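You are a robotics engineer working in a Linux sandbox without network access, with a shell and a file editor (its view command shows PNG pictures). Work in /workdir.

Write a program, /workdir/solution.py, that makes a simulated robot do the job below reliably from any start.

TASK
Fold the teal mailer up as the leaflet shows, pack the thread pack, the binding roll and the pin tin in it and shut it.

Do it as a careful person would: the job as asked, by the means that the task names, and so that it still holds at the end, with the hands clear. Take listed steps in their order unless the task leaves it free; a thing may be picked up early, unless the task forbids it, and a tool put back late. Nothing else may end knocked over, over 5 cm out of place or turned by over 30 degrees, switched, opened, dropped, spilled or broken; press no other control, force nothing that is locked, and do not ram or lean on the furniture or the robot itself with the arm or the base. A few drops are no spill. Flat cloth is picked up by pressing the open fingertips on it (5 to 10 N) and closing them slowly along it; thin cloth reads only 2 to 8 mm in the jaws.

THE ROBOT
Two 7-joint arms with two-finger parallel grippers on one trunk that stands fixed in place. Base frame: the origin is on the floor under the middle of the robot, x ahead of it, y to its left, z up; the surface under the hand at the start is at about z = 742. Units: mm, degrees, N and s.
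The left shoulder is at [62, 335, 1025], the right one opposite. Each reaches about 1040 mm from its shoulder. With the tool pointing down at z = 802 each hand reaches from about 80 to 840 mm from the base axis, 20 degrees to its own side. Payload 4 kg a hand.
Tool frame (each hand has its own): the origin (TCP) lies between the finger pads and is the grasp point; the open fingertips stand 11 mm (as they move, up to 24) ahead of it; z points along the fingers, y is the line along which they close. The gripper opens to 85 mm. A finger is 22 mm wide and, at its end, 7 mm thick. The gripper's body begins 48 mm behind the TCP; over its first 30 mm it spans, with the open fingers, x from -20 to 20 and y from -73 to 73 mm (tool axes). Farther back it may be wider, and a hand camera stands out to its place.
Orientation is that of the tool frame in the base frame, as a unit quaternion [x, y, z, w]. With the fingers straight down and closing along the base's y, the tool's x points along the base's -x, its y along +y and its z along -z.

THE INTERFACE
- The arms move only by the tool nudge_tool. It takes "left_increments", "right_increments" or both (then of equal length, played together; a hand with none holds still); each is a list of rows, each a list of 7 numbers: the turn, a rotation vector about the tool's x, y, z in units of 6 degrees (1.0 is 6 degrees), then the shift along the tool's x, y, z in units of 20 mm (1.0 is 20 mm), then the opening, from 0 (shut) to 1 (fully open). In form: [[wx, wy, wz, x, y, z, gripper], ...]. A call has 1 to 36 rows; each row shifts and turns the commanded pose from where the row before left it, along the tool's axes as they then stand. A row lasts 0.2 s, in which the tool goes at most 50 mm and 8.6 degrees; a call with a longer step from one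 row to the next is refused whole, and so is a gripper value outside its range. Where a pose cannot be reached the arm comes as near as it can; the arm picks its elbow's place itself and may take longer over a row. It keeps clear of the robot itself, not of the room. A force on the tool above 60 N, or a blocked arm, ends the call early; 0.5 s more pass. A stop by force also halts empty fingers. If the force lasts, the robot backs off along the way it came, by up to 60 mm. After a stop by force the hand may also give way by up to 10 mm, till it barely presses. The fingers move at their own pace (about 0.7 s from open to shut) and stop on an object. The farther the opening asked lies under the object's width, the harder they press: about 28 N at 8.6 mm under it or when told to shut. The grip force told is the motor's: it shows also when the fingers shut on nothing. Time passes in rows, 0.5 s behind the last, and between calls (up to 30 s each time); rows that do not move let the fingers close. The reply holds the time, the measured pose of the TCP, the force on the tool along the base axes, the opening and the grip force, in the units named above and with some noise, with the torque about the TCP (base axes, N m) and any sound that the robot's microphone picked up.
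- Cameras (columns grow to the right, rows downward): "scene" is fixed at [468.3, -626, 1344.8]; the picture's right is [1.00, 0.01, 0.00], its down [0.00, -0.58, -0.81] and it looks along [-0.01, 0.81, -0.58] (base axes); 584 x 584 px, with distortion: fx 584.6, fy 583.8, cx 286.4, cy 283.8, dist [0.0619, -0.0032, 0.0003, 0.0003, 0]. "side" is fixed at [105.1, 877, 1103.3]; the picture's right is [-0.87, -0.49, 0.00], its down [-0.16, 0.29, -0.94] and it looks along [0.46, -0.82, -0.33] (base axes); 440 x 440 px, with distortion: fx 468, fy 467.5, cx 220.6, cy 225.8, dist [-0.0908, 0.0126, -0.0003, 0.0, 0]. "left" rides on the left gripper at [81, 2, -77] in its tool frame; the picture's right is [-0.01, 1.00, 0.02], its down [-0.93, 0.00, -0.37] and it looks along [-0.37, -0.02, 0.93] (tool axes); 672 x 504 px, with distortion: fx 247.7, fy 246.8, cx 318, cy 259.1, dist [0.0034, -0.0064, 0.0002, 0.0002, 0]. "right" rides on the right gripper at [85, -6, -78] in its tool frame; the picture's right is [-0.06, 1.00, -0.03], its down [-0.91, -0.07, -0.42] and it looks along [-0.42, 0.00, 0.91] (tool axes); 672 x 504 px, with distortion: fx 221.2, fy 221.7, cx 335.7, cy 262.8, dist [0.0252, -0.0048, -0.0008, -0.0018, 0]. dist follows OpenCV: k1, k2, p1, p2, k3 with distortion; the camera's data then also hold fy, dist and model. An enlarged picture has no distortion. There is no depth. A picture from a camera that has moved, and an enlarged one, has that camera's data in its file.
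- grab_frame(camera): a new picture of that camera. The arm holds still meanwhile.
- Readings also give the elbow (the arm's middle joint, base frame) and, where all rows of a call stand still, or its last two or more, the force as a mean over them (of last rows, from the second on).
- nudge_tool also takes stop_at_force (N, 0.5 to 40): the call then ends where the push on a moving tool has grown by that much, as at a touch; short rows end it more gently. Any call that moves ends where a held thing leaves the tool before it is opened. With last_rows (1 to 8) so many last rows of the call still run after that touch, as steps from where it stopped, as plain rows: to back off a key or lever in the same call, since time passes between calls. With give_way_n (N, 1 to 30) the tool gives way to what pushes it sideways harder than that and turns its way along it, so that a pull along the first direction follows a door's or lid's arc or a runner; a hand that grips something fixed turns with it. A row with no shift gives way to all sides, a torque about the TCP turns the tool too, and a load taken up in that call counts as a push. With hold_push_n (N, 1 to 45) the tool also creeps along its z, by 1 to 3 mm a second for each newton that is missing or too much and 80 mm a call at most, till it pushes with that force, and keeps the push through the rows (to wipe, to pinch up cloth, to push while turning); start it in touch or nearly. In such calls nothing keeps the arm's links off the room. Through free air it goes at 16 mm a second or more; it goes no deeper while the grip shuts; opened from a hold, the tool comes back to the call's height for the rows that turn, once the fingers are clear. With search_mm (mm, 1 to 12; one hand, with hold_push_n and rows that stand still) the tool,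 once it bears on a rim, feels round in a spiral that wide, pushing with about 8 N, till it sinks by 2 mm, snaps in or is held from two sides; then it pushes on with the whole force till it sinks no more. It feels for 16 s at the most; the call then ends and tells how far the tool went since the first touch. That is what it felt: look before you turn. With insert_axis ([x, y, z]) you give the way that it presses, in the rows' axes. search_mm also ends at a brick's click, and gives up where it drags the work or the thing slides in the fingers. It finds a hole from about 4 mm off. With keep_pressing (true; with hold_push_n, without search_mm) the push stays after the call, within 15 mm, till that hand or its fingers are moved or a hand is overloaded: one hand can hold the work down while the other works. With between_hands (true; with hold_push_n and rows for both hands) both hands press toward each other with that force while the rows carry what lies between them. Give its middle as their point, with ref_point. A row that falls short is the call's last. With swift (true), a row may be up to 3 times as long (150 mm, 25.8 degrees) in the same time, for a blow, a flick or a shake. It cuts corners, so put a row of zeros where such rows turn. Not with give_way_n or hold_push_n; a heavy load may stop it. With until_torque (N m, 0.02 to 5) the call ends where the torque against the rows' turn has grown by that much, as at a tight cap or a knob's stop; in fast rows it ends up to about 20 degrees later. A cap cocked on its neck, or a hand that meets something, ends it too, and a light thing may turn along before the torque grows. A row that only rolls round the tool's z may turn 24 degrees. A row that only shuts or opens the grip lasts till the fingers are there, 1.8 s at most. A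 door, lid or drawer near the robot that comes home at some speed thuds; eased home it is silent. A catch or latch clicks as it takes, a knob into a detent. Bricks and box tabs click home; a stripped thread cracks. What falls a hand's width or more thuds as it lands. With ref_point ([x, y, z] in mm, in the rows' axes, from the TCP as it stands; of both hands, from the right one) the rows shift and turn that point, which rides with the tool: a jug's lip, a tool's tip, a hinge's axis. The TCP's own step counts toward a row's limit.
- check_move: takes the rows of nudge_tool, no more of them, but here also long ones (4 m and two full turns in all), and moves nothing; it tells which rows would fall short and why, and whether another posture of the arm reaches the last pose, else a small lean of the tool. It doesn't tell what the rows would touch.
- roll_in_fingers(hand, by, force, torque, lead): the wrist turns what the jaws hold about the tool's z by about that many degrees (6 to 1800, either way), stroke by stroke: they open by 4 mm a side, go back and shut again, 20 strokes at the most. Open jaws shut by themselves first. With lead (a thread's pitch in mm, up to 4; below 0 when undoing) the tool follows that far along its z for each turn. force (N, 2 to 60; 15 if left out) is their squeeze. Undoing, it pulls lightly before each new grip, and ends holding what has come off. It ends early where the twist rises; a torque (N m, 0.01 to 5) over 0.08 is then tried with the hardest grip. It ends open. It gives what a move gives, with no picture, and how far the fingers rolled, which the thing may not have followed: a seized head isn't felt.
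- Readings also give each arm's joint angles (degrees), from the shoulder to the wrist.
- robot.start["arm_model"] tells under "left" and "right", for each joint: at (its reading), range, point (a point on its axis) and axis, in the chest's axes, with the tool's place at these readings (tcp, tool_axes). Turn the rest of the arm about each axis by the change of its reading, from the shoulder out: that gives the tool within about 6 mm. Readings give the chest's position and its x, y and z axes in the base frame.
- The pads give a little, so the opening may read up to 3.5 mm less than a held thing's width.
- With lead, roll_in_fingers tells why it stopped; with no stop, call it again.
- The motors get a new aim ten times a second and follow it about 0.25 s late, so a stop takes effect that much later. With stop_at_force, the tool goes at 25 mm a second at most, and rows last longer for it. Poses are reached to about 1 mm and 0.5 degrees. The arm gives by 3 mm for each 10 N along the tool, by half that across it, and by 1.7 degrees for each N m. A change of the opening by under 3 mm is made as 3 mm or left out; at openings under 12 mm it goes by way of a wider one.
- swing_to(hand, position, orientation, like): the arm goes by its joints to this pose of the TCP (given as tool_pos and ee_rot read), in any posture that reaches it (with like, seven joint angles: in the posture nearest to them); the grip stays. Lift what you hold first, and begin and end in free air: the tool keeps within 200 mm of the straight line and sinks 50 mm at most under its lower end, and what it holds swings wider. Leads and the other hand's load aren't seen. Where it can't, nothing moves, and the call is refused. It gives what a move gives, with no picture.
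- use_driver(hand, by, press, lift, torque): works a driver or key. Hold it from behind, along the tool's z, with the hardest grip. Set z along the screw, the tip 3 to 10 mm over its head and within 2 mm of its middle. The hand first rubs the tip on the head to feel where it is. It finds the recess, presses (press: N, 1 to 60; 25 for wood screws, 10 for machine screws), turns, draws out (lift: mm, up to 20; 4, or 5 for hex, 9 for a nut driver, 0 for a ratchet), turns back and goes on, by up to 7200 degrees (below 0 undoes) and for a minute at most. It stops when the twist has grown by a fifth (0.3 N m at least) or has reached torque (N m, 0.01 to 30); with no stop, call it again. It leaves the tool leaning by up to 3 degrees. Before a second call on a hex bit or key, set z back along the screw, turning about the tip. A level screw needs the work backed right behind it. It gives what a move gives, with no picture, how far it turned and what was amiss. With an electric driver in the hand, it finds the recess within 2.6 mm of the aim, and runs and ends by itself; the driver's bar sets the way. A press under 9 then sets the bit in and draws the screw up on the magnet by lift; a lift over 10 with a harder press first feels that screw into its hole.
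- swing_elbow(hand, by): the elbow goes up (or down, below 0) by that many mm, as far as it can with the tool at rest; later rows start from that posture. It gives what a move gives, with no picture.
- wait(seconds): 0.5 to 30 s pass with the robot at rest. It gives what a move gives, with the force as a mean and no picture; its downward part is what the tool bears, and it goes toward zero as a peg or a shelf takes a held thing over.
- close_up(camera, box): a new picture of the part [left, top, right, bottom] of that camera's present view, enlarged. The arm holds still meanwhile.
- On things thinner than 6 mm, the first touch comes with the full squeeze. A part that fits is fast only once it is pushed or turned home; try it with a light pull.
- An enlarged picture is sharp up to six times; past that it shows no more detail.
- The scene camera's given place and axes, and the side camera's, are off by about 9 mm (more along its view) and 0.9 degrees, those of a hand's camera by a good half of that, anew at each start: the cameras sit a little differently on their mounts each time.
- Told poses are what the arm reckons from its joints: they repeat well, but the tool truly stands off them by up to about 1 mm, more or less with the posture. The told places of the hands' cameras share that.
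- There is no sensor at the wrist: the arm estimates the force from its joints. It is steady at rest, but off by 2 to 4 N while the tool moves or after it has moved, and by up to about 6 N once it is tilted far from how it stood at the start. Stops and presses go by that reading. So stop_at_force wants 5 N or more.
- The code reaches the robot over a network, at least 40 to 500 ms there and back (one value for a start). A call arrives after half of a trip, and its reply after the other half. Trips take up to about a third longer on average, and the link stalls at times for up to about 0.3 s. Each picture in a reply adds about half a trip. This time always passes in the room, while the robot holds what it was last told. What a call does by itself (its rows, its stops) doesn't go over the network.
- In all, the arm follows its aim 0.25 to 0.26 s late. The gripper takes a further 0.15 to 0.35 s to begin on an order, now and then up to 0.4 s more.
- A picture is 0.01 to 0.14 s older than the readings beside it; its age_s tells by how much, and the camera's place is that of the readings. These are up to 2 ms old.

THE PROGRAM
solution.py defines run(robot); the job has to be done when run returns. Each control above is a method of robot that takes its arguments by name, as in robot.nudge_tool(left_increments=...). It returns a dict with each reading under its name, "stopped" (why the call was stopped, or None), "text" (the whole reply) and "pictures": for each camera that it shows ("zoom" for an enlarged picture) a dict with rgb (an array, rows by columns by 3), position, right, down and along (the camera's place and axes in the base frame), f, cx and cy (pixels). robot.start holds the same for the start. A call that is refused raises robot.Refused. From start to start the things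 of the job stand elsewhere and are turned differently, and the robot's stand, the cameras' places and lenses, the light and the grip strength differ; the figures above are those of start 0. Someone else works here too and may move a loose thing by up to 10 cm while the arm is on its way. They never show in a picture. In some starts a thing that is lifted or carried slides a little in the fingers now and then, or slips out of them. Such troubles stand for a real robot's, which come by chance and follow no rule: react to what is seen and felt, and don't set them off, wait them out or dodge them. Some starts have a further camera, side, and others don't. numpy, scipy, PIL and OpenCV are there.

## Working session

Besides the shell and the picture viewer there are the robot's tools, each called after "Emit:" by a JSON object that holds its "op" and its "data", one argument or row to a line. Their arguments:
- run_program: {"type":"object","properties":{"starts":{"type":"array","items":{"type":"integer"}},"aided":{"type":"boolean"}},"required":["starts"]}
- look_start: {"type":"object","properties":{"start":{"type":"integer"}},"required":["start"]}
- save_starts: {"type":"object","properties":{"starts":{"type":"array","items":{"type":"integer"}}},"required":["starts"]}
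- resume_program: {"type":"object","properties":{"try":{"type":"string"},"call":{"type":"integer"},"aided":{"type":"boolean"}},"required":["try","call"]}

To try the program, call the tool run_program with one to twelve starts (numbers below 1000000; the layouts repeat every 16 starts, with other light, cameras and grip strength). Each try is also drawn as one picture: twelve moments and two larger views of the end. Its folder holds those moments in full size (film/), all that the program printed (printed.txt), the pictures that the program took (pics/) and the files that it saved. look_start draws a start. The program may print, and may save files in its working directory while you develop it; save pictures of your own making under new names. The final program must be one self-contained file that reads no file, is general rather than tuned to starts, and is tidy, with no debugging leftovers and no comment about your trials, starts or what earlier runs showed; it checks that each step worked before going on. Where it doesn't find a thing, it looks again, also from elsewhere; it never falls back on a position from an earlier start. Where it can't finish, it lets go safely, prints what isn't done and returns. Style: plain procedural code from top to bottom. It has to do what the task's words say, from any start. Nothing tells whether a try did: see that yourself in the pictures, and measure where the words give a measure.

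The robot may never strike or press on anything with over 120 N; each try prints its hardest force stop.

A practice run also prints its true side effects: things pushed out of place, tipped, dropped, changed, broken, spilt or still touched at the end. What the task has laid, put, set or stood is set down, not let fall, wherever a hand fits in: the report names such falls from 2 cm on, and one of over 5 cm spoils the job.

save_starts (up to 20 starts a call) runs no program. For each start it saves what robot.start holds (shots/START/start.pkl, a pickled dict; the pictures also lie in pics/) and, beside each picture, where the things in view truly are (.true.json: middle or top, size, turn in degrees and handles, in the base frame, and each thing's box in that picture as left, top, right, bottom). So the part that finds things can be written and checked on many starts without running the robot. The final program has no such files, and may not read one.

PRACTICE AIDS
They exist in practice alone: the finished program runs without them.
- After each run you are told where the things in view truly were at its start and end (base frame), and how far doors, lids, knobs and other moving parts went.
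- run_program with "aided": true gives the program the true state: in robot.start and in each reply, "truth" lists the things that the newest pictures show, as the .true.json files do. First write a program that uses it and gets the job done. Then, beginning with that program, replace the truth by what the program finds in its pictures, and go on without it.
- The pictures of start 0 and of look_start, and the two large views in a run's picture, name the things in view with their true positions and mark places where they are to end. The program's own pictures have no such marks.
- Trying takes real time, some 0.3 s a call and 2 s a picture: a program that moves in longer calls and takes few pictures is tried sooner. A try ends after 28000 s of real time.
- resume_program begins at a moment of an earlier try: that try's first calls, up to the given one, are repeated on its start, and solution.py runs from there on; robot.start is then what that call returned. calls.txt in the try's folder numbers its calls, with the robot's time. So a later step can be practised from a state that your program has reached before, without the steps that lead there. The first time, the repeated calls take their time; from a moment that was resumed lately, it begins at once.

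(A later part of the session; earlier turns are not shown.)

```bash
cd /workdir && ls && wc -l src/*.py
```

```text
__pycache__
cam.py
dev_truth.py
drun
dry.py
e1.py
kin.py
last
lg
lib.py
loc
loc2
mk
pics
runs
shots
sim.py
solution.py
src
st.py
st_old.py
start0
states
tr.py
x1.py
  261 src/a_head.py
   53 src/b0_model.py
  307 src/c_fold.py
  123 src/d_pack.py
  124 src/e_lid.py
   80 src/f_main.py
  948 total
```

```bash
cd /workdir && cat src/a_head.py src/b0_model.py
```

```text
"""Fold the teal mailer, pack the binding roll, the pin tin and the thread pack in it, and shut it.

Lengths are in mm, angles in degrees. Places on the mailer are given in its own frame:
the origin is on the table under the middle of its floor, u runs toward the lid,
v to the left and z up. A waypoint is (TCP, rotation, opening) in the base frame.
"""
from contextlib import suppress
from functools import partial
from types import SimpleNamespace

import cv2
import numpy as np
from scipy.optimize import least_squares
from scipy.spatial.transform import Rotation

U, V, Z = np.eye(3)
HANDS = ('left', 'right')
SIDE = {'left': 1, 'right': -1}
OTHER = {'left': 'right', 'right': 'left'}
SHOULDER = {'left': np.array([62, 335, 1025.0]), 'right': np.array([62, -335, 1025.0])}
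POSTURE = {'left': [-82, 55, -78, 83, 2, 90, 98], 'right': [-51, 41, -83, 112, -14, 39, 77]}
ELBOW_HEIGHT = {'left': 1160, 'right': 1240}
HALF = 1.35  # half the thickness of the board
TRIES = 4

job = SimpleNamespace()  # the robot, its last readings and the poses it was last told
box = SimpleNamespace()  # the mailer as last seen: origin, yaw and the angle of each crease


class Trouble(Exception):
    """A step cannot go on as planned."""


def vec(*values):
    return np.array(values, float)


def cos(degrees):
    return np.cos(np.radians(degrees))


def sin(degrees):
    return np.sin(np.radians(degrees))


def unit(vectors):
    return vectors / (np.linalg.norm(vectors, axis=-1, keepdims=True) + 1e-12)


def about(axis, degrees):
    return Rotation.from_rotvec(axis * np.radians(degrees))


def bearing(direction):
    return np.degrees(np.arctan2(direction[1], direction[0]))


def to_base(points):
    return box.origin + about(Z, box.yaw).apply(points)


def to_box(points):
    return about(Z, -box.yaw).apply(points - box.origin)


# ---------------------------------------------------------------- moving the hands

def note(reply):
    """Keep the readings of a reply and count the clicks that it heard."""
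    job.readings.update(reply)
    job.clicks += sum(line.count('click') for line in reply['text'].splitlines() if 'heard' in line)
    return reply


def measured(hand):
    return (vec(*job.readings[hand + '_tool_pos']), Rotation.from_quat(job.readings[hand + '_ee_rot']),
            job.told[hand][2])


def push_on(hand):
    """The upward force on a hand."""
    return job.readings[hand + '_contact_force'][2]


def tips_ahead(width):
    """How far the fingertips stand ahead of the TCP at this opening."""
    return np.sqrt(57.5 ** 2 - (width / 2 - 5.5) ** 2) - 33


def pointing(along, camera_side):
    z = unit(along)
    x = unit(camera_side - z * (z @ camera_side))
    return Rotation.from_matrix(np.c_[x, np.cross(z, x), z])


def attitude(hand, back, out, spin):
    """A hand that leans toward the lid by `back` and to its own side by `out`.

    Its camera faces the lid at spin 0, the other hand at spin 90 and the front at spin 180.
    """
    up = unit(vec(np.tan(np.radians(back)), SIDE[hand] * np.tan(np.radians(out)), 1))
    lean = about(unit(np.cross(Z, up)), np.degrees(np.arccos(min(1, up[2]))))
    return lean * about(Z, -SIDE[hand] * spin) * about(U, 180)


def tips_at(point, turn, width=0, pad=None):
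    """The waypoint with the fingertips' middle at a point of the mailer's frame.

    With `pad`, the tip of the pad that lies in that direction is put there instead.
    """
    offset = vec(0, 0 if pad is None else np.sign(turn.apply(V) @ pad) * width / 2, tips_ahead(width))
    return to_base(vec(*point) - turn.apply(offset)), about(Z, box.yaw) * turn, width


def finger_extent(turn, direction):
    """How far the shut fingertips reach from their middle in a direction."""
    return np.abs(turn.inv().apply(direction)) @ vec(11, 7, 0)


def shifted(waypoint, by=(0, 0, 0), width=None):
    tcp, turn, old_width = waypoint
    return tcp + about(Z, box.yaw).apply(vec(*by)), turn, old_width if width is None else width


def swung(waypoint, pivot, axis, degrees):
    """A waypoint turned about a line of the mailer's frame."""
    turn, centre = about(about(Z, box.yaw).apply(axis), degrees), to_base(vec(*pivot))
    return centre + turn.apply(waypoint[0] - centre), turn * waypoint[1], waypoint[2]


def strain(hand, waypoints):
    """By how much the wrist would come too near to the shoulder, too far from it or too far across."""
    wrists = np.array([tcp - turn.apply(310 * Z) for tcp, turn, _ in waypoints])
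    spans = np.linalg.norm(wrists - SHOULDER[hand], axis=1)
    return max(0, 275 - spans.min(), spans.max() - 710, np.max(-SIDE[hand] * wrists[:, 1]) - 175)


def easiest(hand, options, path_of):
    """The first of the options whose path strains the arm least."""
    return min(options, key=lambda option: strain(hand, path_of(option)))


def lean_to_reach(hand, point):
    return easiest(hand, range(0, 31, 3), lambda out: [tips_at(point, attitude(hand, 0, out, 0))])


def row_between(a, b):
    turn = np.degrees((a[1].inv() * b[1]).as_rotvec()) / 6
    shift = a[1].inv().apply(b[0] - a[0]) / 20
    return [float(x) for x in (*turn, *shift, np.clip(b[2] / 85, 0, 1))]


def between(a, b, share):
    turn = Rotation.from_rotvec((a[1].inv() * b[1]).as_rotvec() * share)
    return a[0] + (b[0] - a[0]) * share, a[1] * turn, a[2] + (b[2] - a[2]) * share


def apart(a, b):
    return np.linalg.norm(a[0] - b[0]), np.degrees((a[1].inv() * b[1]).magnitude())


def move(step=35, **paths):
    """Take one hand or both through their waypoints, by at most `step` mm a row."""
    goals = [{**job.told, **dict(zip(paths, poses))} for poses in zip(*paths.values())]
    hands, hitches = list(paths), 0
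    while goals:
        rows = [dict(job.told)]
        for goal in goals:
            last = rows[-1]
            count = int(np.ceil(max(1, np.max([apart(last[hand], goal[hand]) for hand in HANDS] / vec(step, 8)))))
            rows += [{hand: between(last[hand], goal[hand], (k + 1) / count) for hand in HANDS} for k in range(count)]
        rows, goals = rows[:37], rows[37:]
        reply = note(job.robot.nudge_tool(**{
            hand + '_increments': [row_between(a[hand], b[hand]) for a, b in zip(rows, rows[1:])] for hand in hands}))
        job.told.update(rows[-1])
        if reply['stopped'] or 'out of reach' in reply['text']:
            hands = HANDS if reply['stopped'] else hands  # a stop also slackens the hand that holds the work
            job.told.update({hand: measured(hand) for hand in hands})
            gaps = [max(sum(apart(job.told[hand], row[hand])) for hand in paths) for row in rows]
            hitches += 1
            # Card that springs out from between the pads ends a call, but does no harm.
            harmless = 'left the tool' in reply['text'] or (not reply['stopped'] and gaps[-1] < 4)
            if not harmless or hitches > 5:
                raise Trouble(reply['stopped'] or 'a hand could not reach')
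            if reply['stopped']:
                goals = rows[int(np.argmin(gaps)):] + goals


def travel(**paths):
    """Move through free air, and make sure that the hands stand where they were sent."""
    for _ in range(3):
        move(**paths)
        paths = {hand: path[-1:] for hand, path in paths.items()
                 if (apart(measured(hand), path[-1]) > vec(2, 1)).any()}
        if not paths:
            return
        job.told.update({hand: measured(hand) for hand in paths})


def set_jaws(hand, width):
    move(**{hand: [shifted(job.told[hand], width=width)] * 3})


def feel_toward(hand, waypoint, force):
    """Go slowly to a waypoint, or till the hand meets something; tells how far short it stopped."""
    count = int(np.clip(apart(job.told[hand], waypoint)[0] / 5, 1, 36))
    poses = [between(job.told[hand], waypoint, k / count) for k in range(count + 1)]
    rows = [row_between(a, b) for a, b in zip(poses, poses[1:])]
    reply = note(job.robot.nudge_tool(stop_at_force=force, **{hand + '_increments': rows}))
    job.told[hand] = measured(hand) if reply['stopped'] else waypoint
    return apart(job.told[hand], waypoint)[0]


def lookout(hand, away=230, height=170, out=52, spin=90):
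    """A waypoint, clear of the mailer, from which a hand's camera sees all of it."""
    place = vec(max(box.origin[0] - 20, 400), box.origin[1] + SIDE[hand] * away, box.origin[2] + height)
    return place, attitude(hand, 0, out, spin), 85


def set_elbow(hand, height):
    by = height - job.readings[hand + '_elbow'][2]
    if abs(by) > 15:
        with suppress(job.robot.Refused):
            note(job.robot.swing_elbow(hand=hand, by=float(by)))


def clear_hands():
    """Bring both hands to their lookouts, with the elbows out, which leaves the wrists room to turn."""
    travel(**{hand: [lookout(hand)] for hand in HANDS})
    for hand in HANDS:
        set_elbow(hand, ELBOW_HEIGHT[hand])


def take_posture():
    """Swing both arms, high over the table, into a posture with the elbows out and the wrists unwound."""
    waiting = list(HANDS)
    for away in (260, 300, 360):
        for hand in tuple(waiting):
            tcp, turn, _ = lookout(hand, away, 310)
            with suppress(job.robot.Refused):
                reply = note(job.robot.swing_to(hand=hand, position=tcp.tolist(),
                                                orientation=turn.as_quat().tolist(), like=POSTURE[hand]))
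                job.told[hand] = measured(hand)
                if not reply['stopped']:
                    waiting.remove(hand)
    clear_hands()


def let_go():
    """Set down what is carried, open the hands and draw them back and up."""
    if job.carrying:
        feel_toward('right', shifted(job.told['right'], -110 * Z), 6)
        job.carrying = False
    for hand in sorted(HANDS, key=push_on):  # a hand that pins the board down goes last
        job.told[hand] = tcp, turn, width = measured(hand)
        back = tcp - turn.apply(70 * Z), turn, min(85, width + 20)
        for path in ([(tcp, *back[1:])] * 3, [back], [shifted(back, max(0, 250 - to_box(back[0])[2]) * Z)]):
            with suppress(Trouble):
                move(**{hand: path})


# ---------------------------------------------------------------- what the things look like

def arc(u, v, radius, start, end, count=5):
    return [(u + radius * cos(a), v + radius * sin(a)) for a in np.linspace(start, end, count)]


def mirrored(half):
    return half + [(u, -v) for u, v in half[::-1]]


def blank_panels():
    """The blank's panels: the panel each hangs on, a point and the axis of its crease, and its flat outline."""
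    panels = {
        'floor': (None, (0, 0), Z, mirrored([(-59, 98), (59, 98)])),
        'front': ('floor', (-59, 0), V, mirrored(arc(-118.5, 0, 11, 15, 90, 3) + [(-118.5, 95), (-59, 95)])),
        'back': ('floor', (59, 0), -V, mirrored([(59, 95), (118, 95)])),
        'lid': ('back', (118, 0), -V, mirrored([(118, 87), (232.5, 87)])),
        'tuck': ('lid', (232.5, 0), -V, mirrored([(232.5, 83)] + arc(263.5, 61, 22, 90, 0))),
    }
    ear = [(61.5, 94.6), (61.5, 147), (65, 150), (100, 150), (114, 125), (115.5, 94.6)]
    wing = [(120.5, 87), (122, 95), (128, 106), (140, 119), (160, 133), (185, 140), (208, 138), (225.5, 87)]
    for hand, side in SIDE.items():
        for name, parent, outline in (
                ('front ear', 'front', [(-u, v) for u, v in ear[::-1]]),
                ('back ear', 'back', ear),
                ('outer', 'floor', [(-59, 98), (-60.3, 106), (-60.3, 157), (60.3, 157), (60.3, 106), (59, 98)]),
                ('top', hand + ' outer', [(-56, 157), (-56, 163.8), (56, 163.8), (56, 157)]),
                ('inner', hand + ' top', [(-56, 163.8), (-53.5, 221), (53.5, 221), (56, 163.8)]),
                ('wing', 'lid', wing)):
            panels[f'{hand} {name}'] = (parent, (0, side * outline[0][1]), side * U,
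                                        [(u, side * v) for u, v in outline[::side]])
    return panels


PANELS = blank_panels()
CREASES = list(PANELS)[1:]

# Per thing: its usual size, the side of the box that it goes to, and how far the hand that holds it leans.
THINGS = {
    'thread pack': SimpleNamespace(size=vec(85, 42, 28), side=1, lean=6),
    'pin tin': SimpleNamespace(size=vec(62, 40, 20), side=-1, lean=6),
    'binding roll': SimpleNamespace(size=vec(50, 50, 30), side=0, lean=0),
}


def thing_corners(name, thing):
    if name == 'binding roll':
        rim = np.array(arc(0, 0, thing.size[1] / 2, 0, 345, 24))
    else:
        rim = np.array(mirrored([(-1, 1), (1, 1)])) * thing.size[:2] / 2
    return thing.middle + about(Z, thing.yaw).apply([(*point, up * thing.size[2] / 2) for point in rim for up in (1, -1)])
```

```bash
cd /workdir && cat src/c_fold.py
```

```text
# ---------------------------------------------------------------- holding the mailer

def press_down(hand, spot, turn, depth, height):
    """Pin the board to the table with both open fingertips, coming from `height` above it."""
    touch = tips_at((*spot, 2 * HALF + finger_extent(turn, Z)), turn, 85)
    along = turn.apply(Z)
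    inward = -Z - 0.45 * along[2] * along * vec(1, 1, 0)  # the arm gives most along the tool
    travel(**{hand: [shifted(touch, height * Z), shifted(touch, 10 * Z)]})
    free = push_on(hand)
    move(step=5, **{hand: [touch, shifted(touch, depth * inward)]})
    if push_on(hand) - free < 10:
        raise Trouble('the board is not pinned down')


def lift_off(hand, height):
    move(**{hand: [shifted(job.told[hand], about(Z, -box.yaw).apply(measured(hand)[0] - job.told[hand][0]) + up * Z)
                   for up in (0, 8, height)]})


def front_grip(hand, height=35, width=0, lean=0):
    """The waypoint with the front wall between the pads; the wall leans outward by `lean`."""
    return tips_at((-59 - height * sin(lean), SIDE[hand] * 62, HALF + height * cos(lean)),
                   attitude(hand, -lean, lean_to_reach(hand, (-110, SIDE[hand] * 62, 105)), 90), width)


def grip_front_wall(hand, lean=0):
    travel(**{hand: [front_grip(hand, 105, 60, lean)]})
    move(**{hand: [front_grip(hand, 35, 60, lean)] + [front_grip(hand, lean=lean)] * 3})
    if not 1 < job.readings[hand + '_width'] < 7:
        raise Trouble('the front wall is not in the jaws')


def release_front_wall(hand, lean=0):
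    set_jaws(hand, 50)
    move(**{hand: [front_grip(hand, 90, 50, lean)]})


# ---------------------------------------------------------------- front and back wall

def on_wall(angle, inset=14):
    """Where, out from its crease and up, a fingertip bears on a wall that stands at `angle`."""
    if angle < 90:
        return 59.5 * cos(angle) + HALF * sin(angle), HALF + 59.5 * sin(angle) - inset
    return (59.5 - inset) * cos(angle) + HALF * sin(angle), HALF + (59.5 - inset) * sin(angle) - HALF * cos(angle)


def front_pad(out, up, width):
    return tips_at((-59 - out, -50, up), attitude('right', -6, 0, 90), width, pad=-U)


def pin_behind(spot, lean, depth):
    """Pin the blank with the left hand, leaning toward the lid and swung so that its arm passes by the right one."""
    turn = about(Z, max(0, bearing(box.origin - SHOULDER['left']) + 28 - box.yaw)) * attitude('left', lean, 0, 0)
    travel(left=[tips_at((*spot, 120), turn, 85)])
    set_elbow('left', ELBOW_HEIGHT['left'] - 30)
    press_down('left', spot, turn, depth, 60)
    locate()


def start_front_wall(attempt):
    """Push a pad against the edge of the flat front wall and lift it by that edge."""
    pin_behind((14, -30), 32, 18)
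    down, push = 7 + attempt, 12 + attempt
    travel(right=[front_pad(67.5, 80, 51), front_pad(67.5, 12, 51)])
    move(right=[front_pad(67.5, 4, 51)] + [front_pad(out, -down, 51) for out in (66.5, 60.5, 59.5 - push / 2, 59.5 - push)])
    path = [(59.5 * cos(a) - np.interp(a, [20, 60], [push, 6]), 59.5 * sin(a) - np.interp(a, [0, 45], [0, 4]))
            for a in (0, 4, 8, 12, 16, 22, 30, 38, 46, 54, 62)]
    move(right=[front_pad(out, up, 51) for out, up in path + [(36, 47), (52, 32), (68, 20), (72, 70)]])
    lift_off('left', 90)


def fold_front_wall(attempt):
    """Fold the front wall far over, so that it springs back to nearly upright."""
    pin_behind((120, -25), 25, 14)
    first = np.clip(box.fold['front'] - 6, 22, 60)
    angles = np.r_[np.arange(first, 155, 10), 165 + 2 * attempt]
    path = [front_pad(*on_wall(a, np.interp(a, [15, 60, 90], [13, 11, 14])), 34) for a in angles]
    travel(right=[shifted(path[0], (-10, 0, 70)), shifted(path[0], (-10, 0, 2))])
    move(right=path)
    move(right=[front_pad(*on_wall(a), 34) for a in np.linspace(160, 60, 8)] + [front_pad(32, 90, 34)])
    lift_off('left', 90)


def under_wing(angle, slews, v=92, lift=0):
    """The left jaw round the left wing, with the lid at `angle`.

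    `slews` swing the hand toward the lid's end: so far with the lid flat, and so far with it folded over.
    """
    normal = vec(-sin(angle), 0, cos(angle))
    slew = np.interp(angle, [20, 120], slews)
    along = -vec(sin(62) * sin(slew), sin(62) * cos(slew), cos(62))
    point = vec(59 + 118 * cos(angle), v, 118 * sin(angle)) + (lift + np.interp(angle, [0, 30], [9, 0])) * normal
    return tips_at(point, pointing(along, np.cross(normal, along)), 54, pad=-normal)


def pin_right_flap():
    turns = [about(Z, slew) * attitude('right', 0, out, 90) for out in (35, 27) for slew in (0, 10, 20, 28)]
    turn = easiest('right', turns, lambda t: [tips_at((0, -190, z), t, 85) for z in (0, 60)])
    travel(right=[tips_at((-20, -190, 110), turn, 85)])
    press_down('right', (0, -190), turn, 15, 60)


def raise_back_wall(attempt):
    """Tip the blank by its front wall, slip a finger under the left wing and swing the lid up by it."""
    low = easiest('left', range(0, -41, -5), lambda s: [under_wing(0, (s, s), 165, 80)])
    slews = easiest('left', [(low, s) for s in range(0, 66, 5)], lambda s: [under_wing(a, s) for a in range(0, 136, 15)])
    grip_front_wall('right', lean=8)
    locate('front', 'back')
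    first, tip = max(0, box.fold['back'] - 12), max(0, 8.5 - 0.7 * box.fold['back'])
    travel(left=[under_wing(first, slews, 165, 80), under_wing(first, slews, 160, 40), under_wing(first, slews, 152)])
    tipped = [swung(job.told['right'], (0, -160, 0), U, tip * share) for share in (0.35, 0.6, 1)]
    move(right=tipped)
    move(left=[under_wing(first, slews, 125), under_wing(first, slews)])
    move(right=tipped[::-1])
    release_front_wall('right', lean=8)
    turn = about(Z, -0.6 * max(0, box.yaw)) * attitude('right', -15, lean_to_reach('right', (-95, -20, 120)), 180)
    press_down('right', (-12, -20), turn, 12, 120)
    move(left=[under_wing(a, slews) for a in np.linspace(first + 10, 100, 10)])
    move(left=[under_wing(a, slews) for a in range(85, 24, -10)])
    lift_off('right', 100)
    pin_right_flap()
    move(left=[under_wing(a, slews) for a in range(35, 136, 10)])
    move(left=[under_wing(a, slews) for a in range(125, 50, -10)] + [under_wing(55, slews, 180)])
    lift_off('right', 100)


def behind(out, up, v=40):
    return tips_at((70 + out, v, up), attitude('left', 15, 15, 0))


def can_reach_behind():
    return at_work_place() or strain('left', [behind(110, 110, 215), behind(125, 50, 130)]) == 0


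def fold_back_wall(attempt):
    """Fold the back wall far over from behind, so that it springs back to nearly upright."""
    pin_right_flap()
    locate()
    approach = [behind(110, 110, 215), behind(125, 50, 130), behind(125, 46)]
    path = [behind(out, 46) for out in (70, 45, 25)]
    path += [behind(*on_wall(a, 13.5)) for a in np.linspace(80, 166 + 2 * attempt, 9)]
    travel(left=approach)
    move(left=path)
    move(left=(approach + path)[::-1])
    lift_off('right', 100)


def slide_mailer(attempt):
    """Slide the mailer by its front wall to the work place."""
    grip_front_wall('right', lean=8)
    locate('front')
    x, y, yaw = job.work_place
    goal = swung(job.told['right'], (0, 0, 0), Z, yaw - box.yaw)
    move(step=15, right=[shifted(goal, to_box(vec(x, y, box.origin[2])))])
    box.origin[:2], box.yaw = (x, y), yaw
    release_front_wall('right', lean=8)


def choose_work_place(yaw=11):
    """A place where both arms reach all round the mailer and its right flap keeps off the tray.

    It lies within the depth of the flat blank, and so clear of the table's edge and of the leaflet.
    """
    depths = to_base([(u, side * v, 0) for u, v in ((-115, 130), (-55, 220), (282, 72)) for side in (1, -1)])[:, 0]
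    flap_end = about(Z, yaw).apply([(u, -224, 0) for u in range(-60, 61, 30)])[:, :2]
    things = np.array([thing.middle[:2] for thing in job.things.values()])

    def cost(place):
        room = np.linalg.norm((place + flap_end)[:, None] - things, axis=2).min()
        outside = max(0, depths.min() + 65 - place[0], place[0] + 215 - depths.max())
        return np.linalg.norm(place - vec(430, 220)) + 5 * max(0, 125 - room) + 10 * outside

    return (*min((vec(x, y) for x in range(400, 461, 5) for y in range(200, 281, 5)), key=cost), yaw)


def at_work_place():
    return np.linalg.norm(box.origin[:2] - job.work_place[:2]) < 25 and abs(box.yaw - job.work_place[2]) < 6


# ---------------------------------------------------------------- ears and side walls

def on_ear(hand, end, angle):
    """The shut fingertips behind an ear that stands at `angle`; `end` is 1 at the back, -1 at the front."""
    side = SIDE[hand]
    turn = attitude(hand, -5 * end, 48, 180)
    wall = about(end * V, 90 - box.fold['back' if end > 0 else 'front'])
    along, normal = wall.apply([(-end * sin(angle), side * cos(angle), 0), (-end * cos(angle), -side * sin(angle), 0)])
    u, v, z = vec(end * 59, side * 94.6, 0) + wall.apply(17 * Z) + 44 * along - (HALF + finger_extent(turn, normal)) * normal
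    return tips_at((u, v, max(z, 15)), turn)


def ear_is_in(name):
    return box.fold[name] > 80


def fold_ears(hand, attempt):
    """Fold the two ears of one side far in, while the other hand holds the front wall."""
    side = SIDE[hand]
    grip_front_wall(OTHER[hand])
    locate('front')
    for end, name in ((1, hand + ' back ear'), (-1, hand + ' front ear')):
        if ear_is_in(name):
            continue
        peak = 169 + 2 * attempt
        turn = attitude(hand, -5 * end, 48, 180)
        travel(**{hand: [tips_at((end * 120, side * 195, 100), turn), tips_at((end * 120, side * 165, 30), turn)]})
        move(**{hand: [on_ear(hand, end, a) for a in np.r_[-42, np.linspace(-15, peak, 14)]]})
        move(**{hand: [on_ear(hand, end, a) for a in np.linspace(peak, 70, 7)]
                + [tips_at((end * 5, side * 160, 60), turn), tips_at((0, side * 190, 100), turn)]})
    release_front_wall(OTHER[hand])


def inner_pad(hand, v, z, out, width=0):
    """The pad that is nearer to the mailer's middle at (v, z) on the hand's own side."""
    return tips_at((-3, SIDE[hand] * v, z), attitude(hand, 0, out, 180), width, pad=-SIDE[hand] * V)


def outer_pad(hand, v, z, out, width):
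    return tips_at((-3, SIDE[hand] * v, z), attitude(hand, 0, out, 180), width, pad=SIDE[hand] * V)


def raise_side_flap(hand):
    """Bring the outer wall upright and the inner wall over the ears. The other hand holds the front wall."""
    side, holder = SIDE[hand], OTHER[hand]
    angle = box.fold[hand + ' outer']
    if box.fold[hand + ' top'] + box.fold[hand + ' inner'] > 45:
        path = [outer_pad(hand, 98 + 50 * cos(a) + HALF, 50 * sin(a), min(55, 122 - a), 30)
                for a in np.linspace(max(angle, 40) - 15, 90, 6)]
        travel(**{hand: [shifted(path[0], (0, side * 50, 70)), shifted(path[0], (0, side * 30, 15))]})
        move(**{hand: path + [outer_pad(hand, 100, 52, 0, 37)]})
        return
    if angle < 25:
        travel(**{hand: [inner_pad(hand, 240, 90, 48), inner_pad(hand, 235, 31, 48)]})
        tipped = [swung(job.told[holder], (0, -side * 100, 0), U, side * a) for a in (0, 4, 8, 11.5)]
        move(**{holder: tipped})
        move(**{hand: [inner_pad(hand, 220, 31, 48), inner_pad(hand, 203, 31, 48)]})
        move(**{holder: tipped[::-1]})
    else:
        travel(**{hand: [inner_pad(hand, 240, 90, 48), inner_pad(hand, 230, 40, 48)]})
    path = [inner_pad(hand, 98 + (110 - a / 9) * cos(a) + 8 * sin(a), (110 - a / 9) * sin(a),
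                      np.interp(a, [50, 90], [48, 12])) for a in range(20, 91, 10)]
    path += [inner_pad(hand, *pose) for pose in ((95, 97, 8, 10), (82, 89, 4, 25), (72, 78, 0, 44), (66, 68, 0, 44))]
    move(**{hand: path})


def square_walls(hand):
    """Draw the front and the back wall upright by the top edges of the two ears on the hand's side."""
    v = 95 + 27 * cos(np.mean([box.fold[f'{hand} {end} ear'] for end in ('front', 'back')]))

    def on_ears(u, z, width):
        return tips_at((u, SIDE[hand] * v, z), attitude(hand, 0, 2, 90), width)

    release_front_wall(hand)
    first = np.clip(72 - box.fold['back'], 0, 8)
    travel(**{hand: [on_ears(first, 88, 85)]})
    move(**{hand: [on_ears(first, 69, 85), on_ears(first, 55, 85)]})
    move(**{hand: [on_ears(*pose) for pose in np.linspace((first, 55, 85), (0, 33, 26), 7)[1:]]})


def roll_inner_wall(hand):
    """Wipe the inner wall down with one finger and draw its lower edge to the outer wall."""
    free = push_on(hand)
    move(**{hand: [inner_pad(hand, 66, z, 0, 44) for z in (52, 45, 35)]})
    if push_on(hand) - free > 18:
        raise Trouble('the inner wall does not roll in')
    move(**{hand: [inner_pad(hand, 66, 25, 0, 38), inner_pad(hand, 67, 16, 0, 34)]})
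    move(**{hand: [inner_pad(hand, 100 - width, z, out, width) for width, z, out in
                   ((30, 13, 0), (27, 12, 0), (24, 12, 1), (21, 12, 2), (18, 12, 4), (15, 12.5, 4), (10.5, 14, 2))]})


def astride(hand, width, inward=0, z=16):
    """The jaws round the double side wall, with the hand leaning `inward` about the middle of its pads."""
    return tips_at((-3, SIDE[hand] * (94.6 + 18 * sin(inward)), z - inward / 5), attitude(hand, 0, -inward, 180), width)


def fold_side(hand, attempt):
    """Fold one side wall up, roll it over the ears and click its tabs home."""
    holder = OTHER[hand]
    clicks = job.clicks
    grip_front_wall(holder)
    locate('front')
    if side_is_rolled(hand):
        travel(**{hand: [astride(hand, 36, z=90), astride(hand, 36)]})
    else:
        raise_side_flap(hand)
        if not side_is_rolled(holder):
            square_walls(holder)
        roll_inner_wall(hand)
    move(**{hand: [astride(hand, 0)] * 3})
    if not 6 < job.readings[hand + '_width'] < 13:
        raise Trouble('the inner wall does not close up')
    if job.told[holder][2] == 0:
        release_front_wall(holder)
    else:
        lift_off(holder, 60)
    travel(**{holder: [lookout(holder)]})
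    # As the shut jaws lean inward, the inner pad drags the tabs down into their slots.
    move(**{hand: [astride(hand, 0, inward) for inward in np.linspace(0, 20 + 2 * attempt, 7)]})
    job.latched[hand] = job.clicks > clicks or attempt > 1
    set_jaws(hand, 36)
    travel(**{hand: [astride(hand, 36), astride(hand, 36, z=90)]})


def side_is_rolled(hand):
    return box.fold[hand + ' outer'] > 82 and box.fold[hand + ' top'] + box.fold[hand + ' inner'] > 160
```

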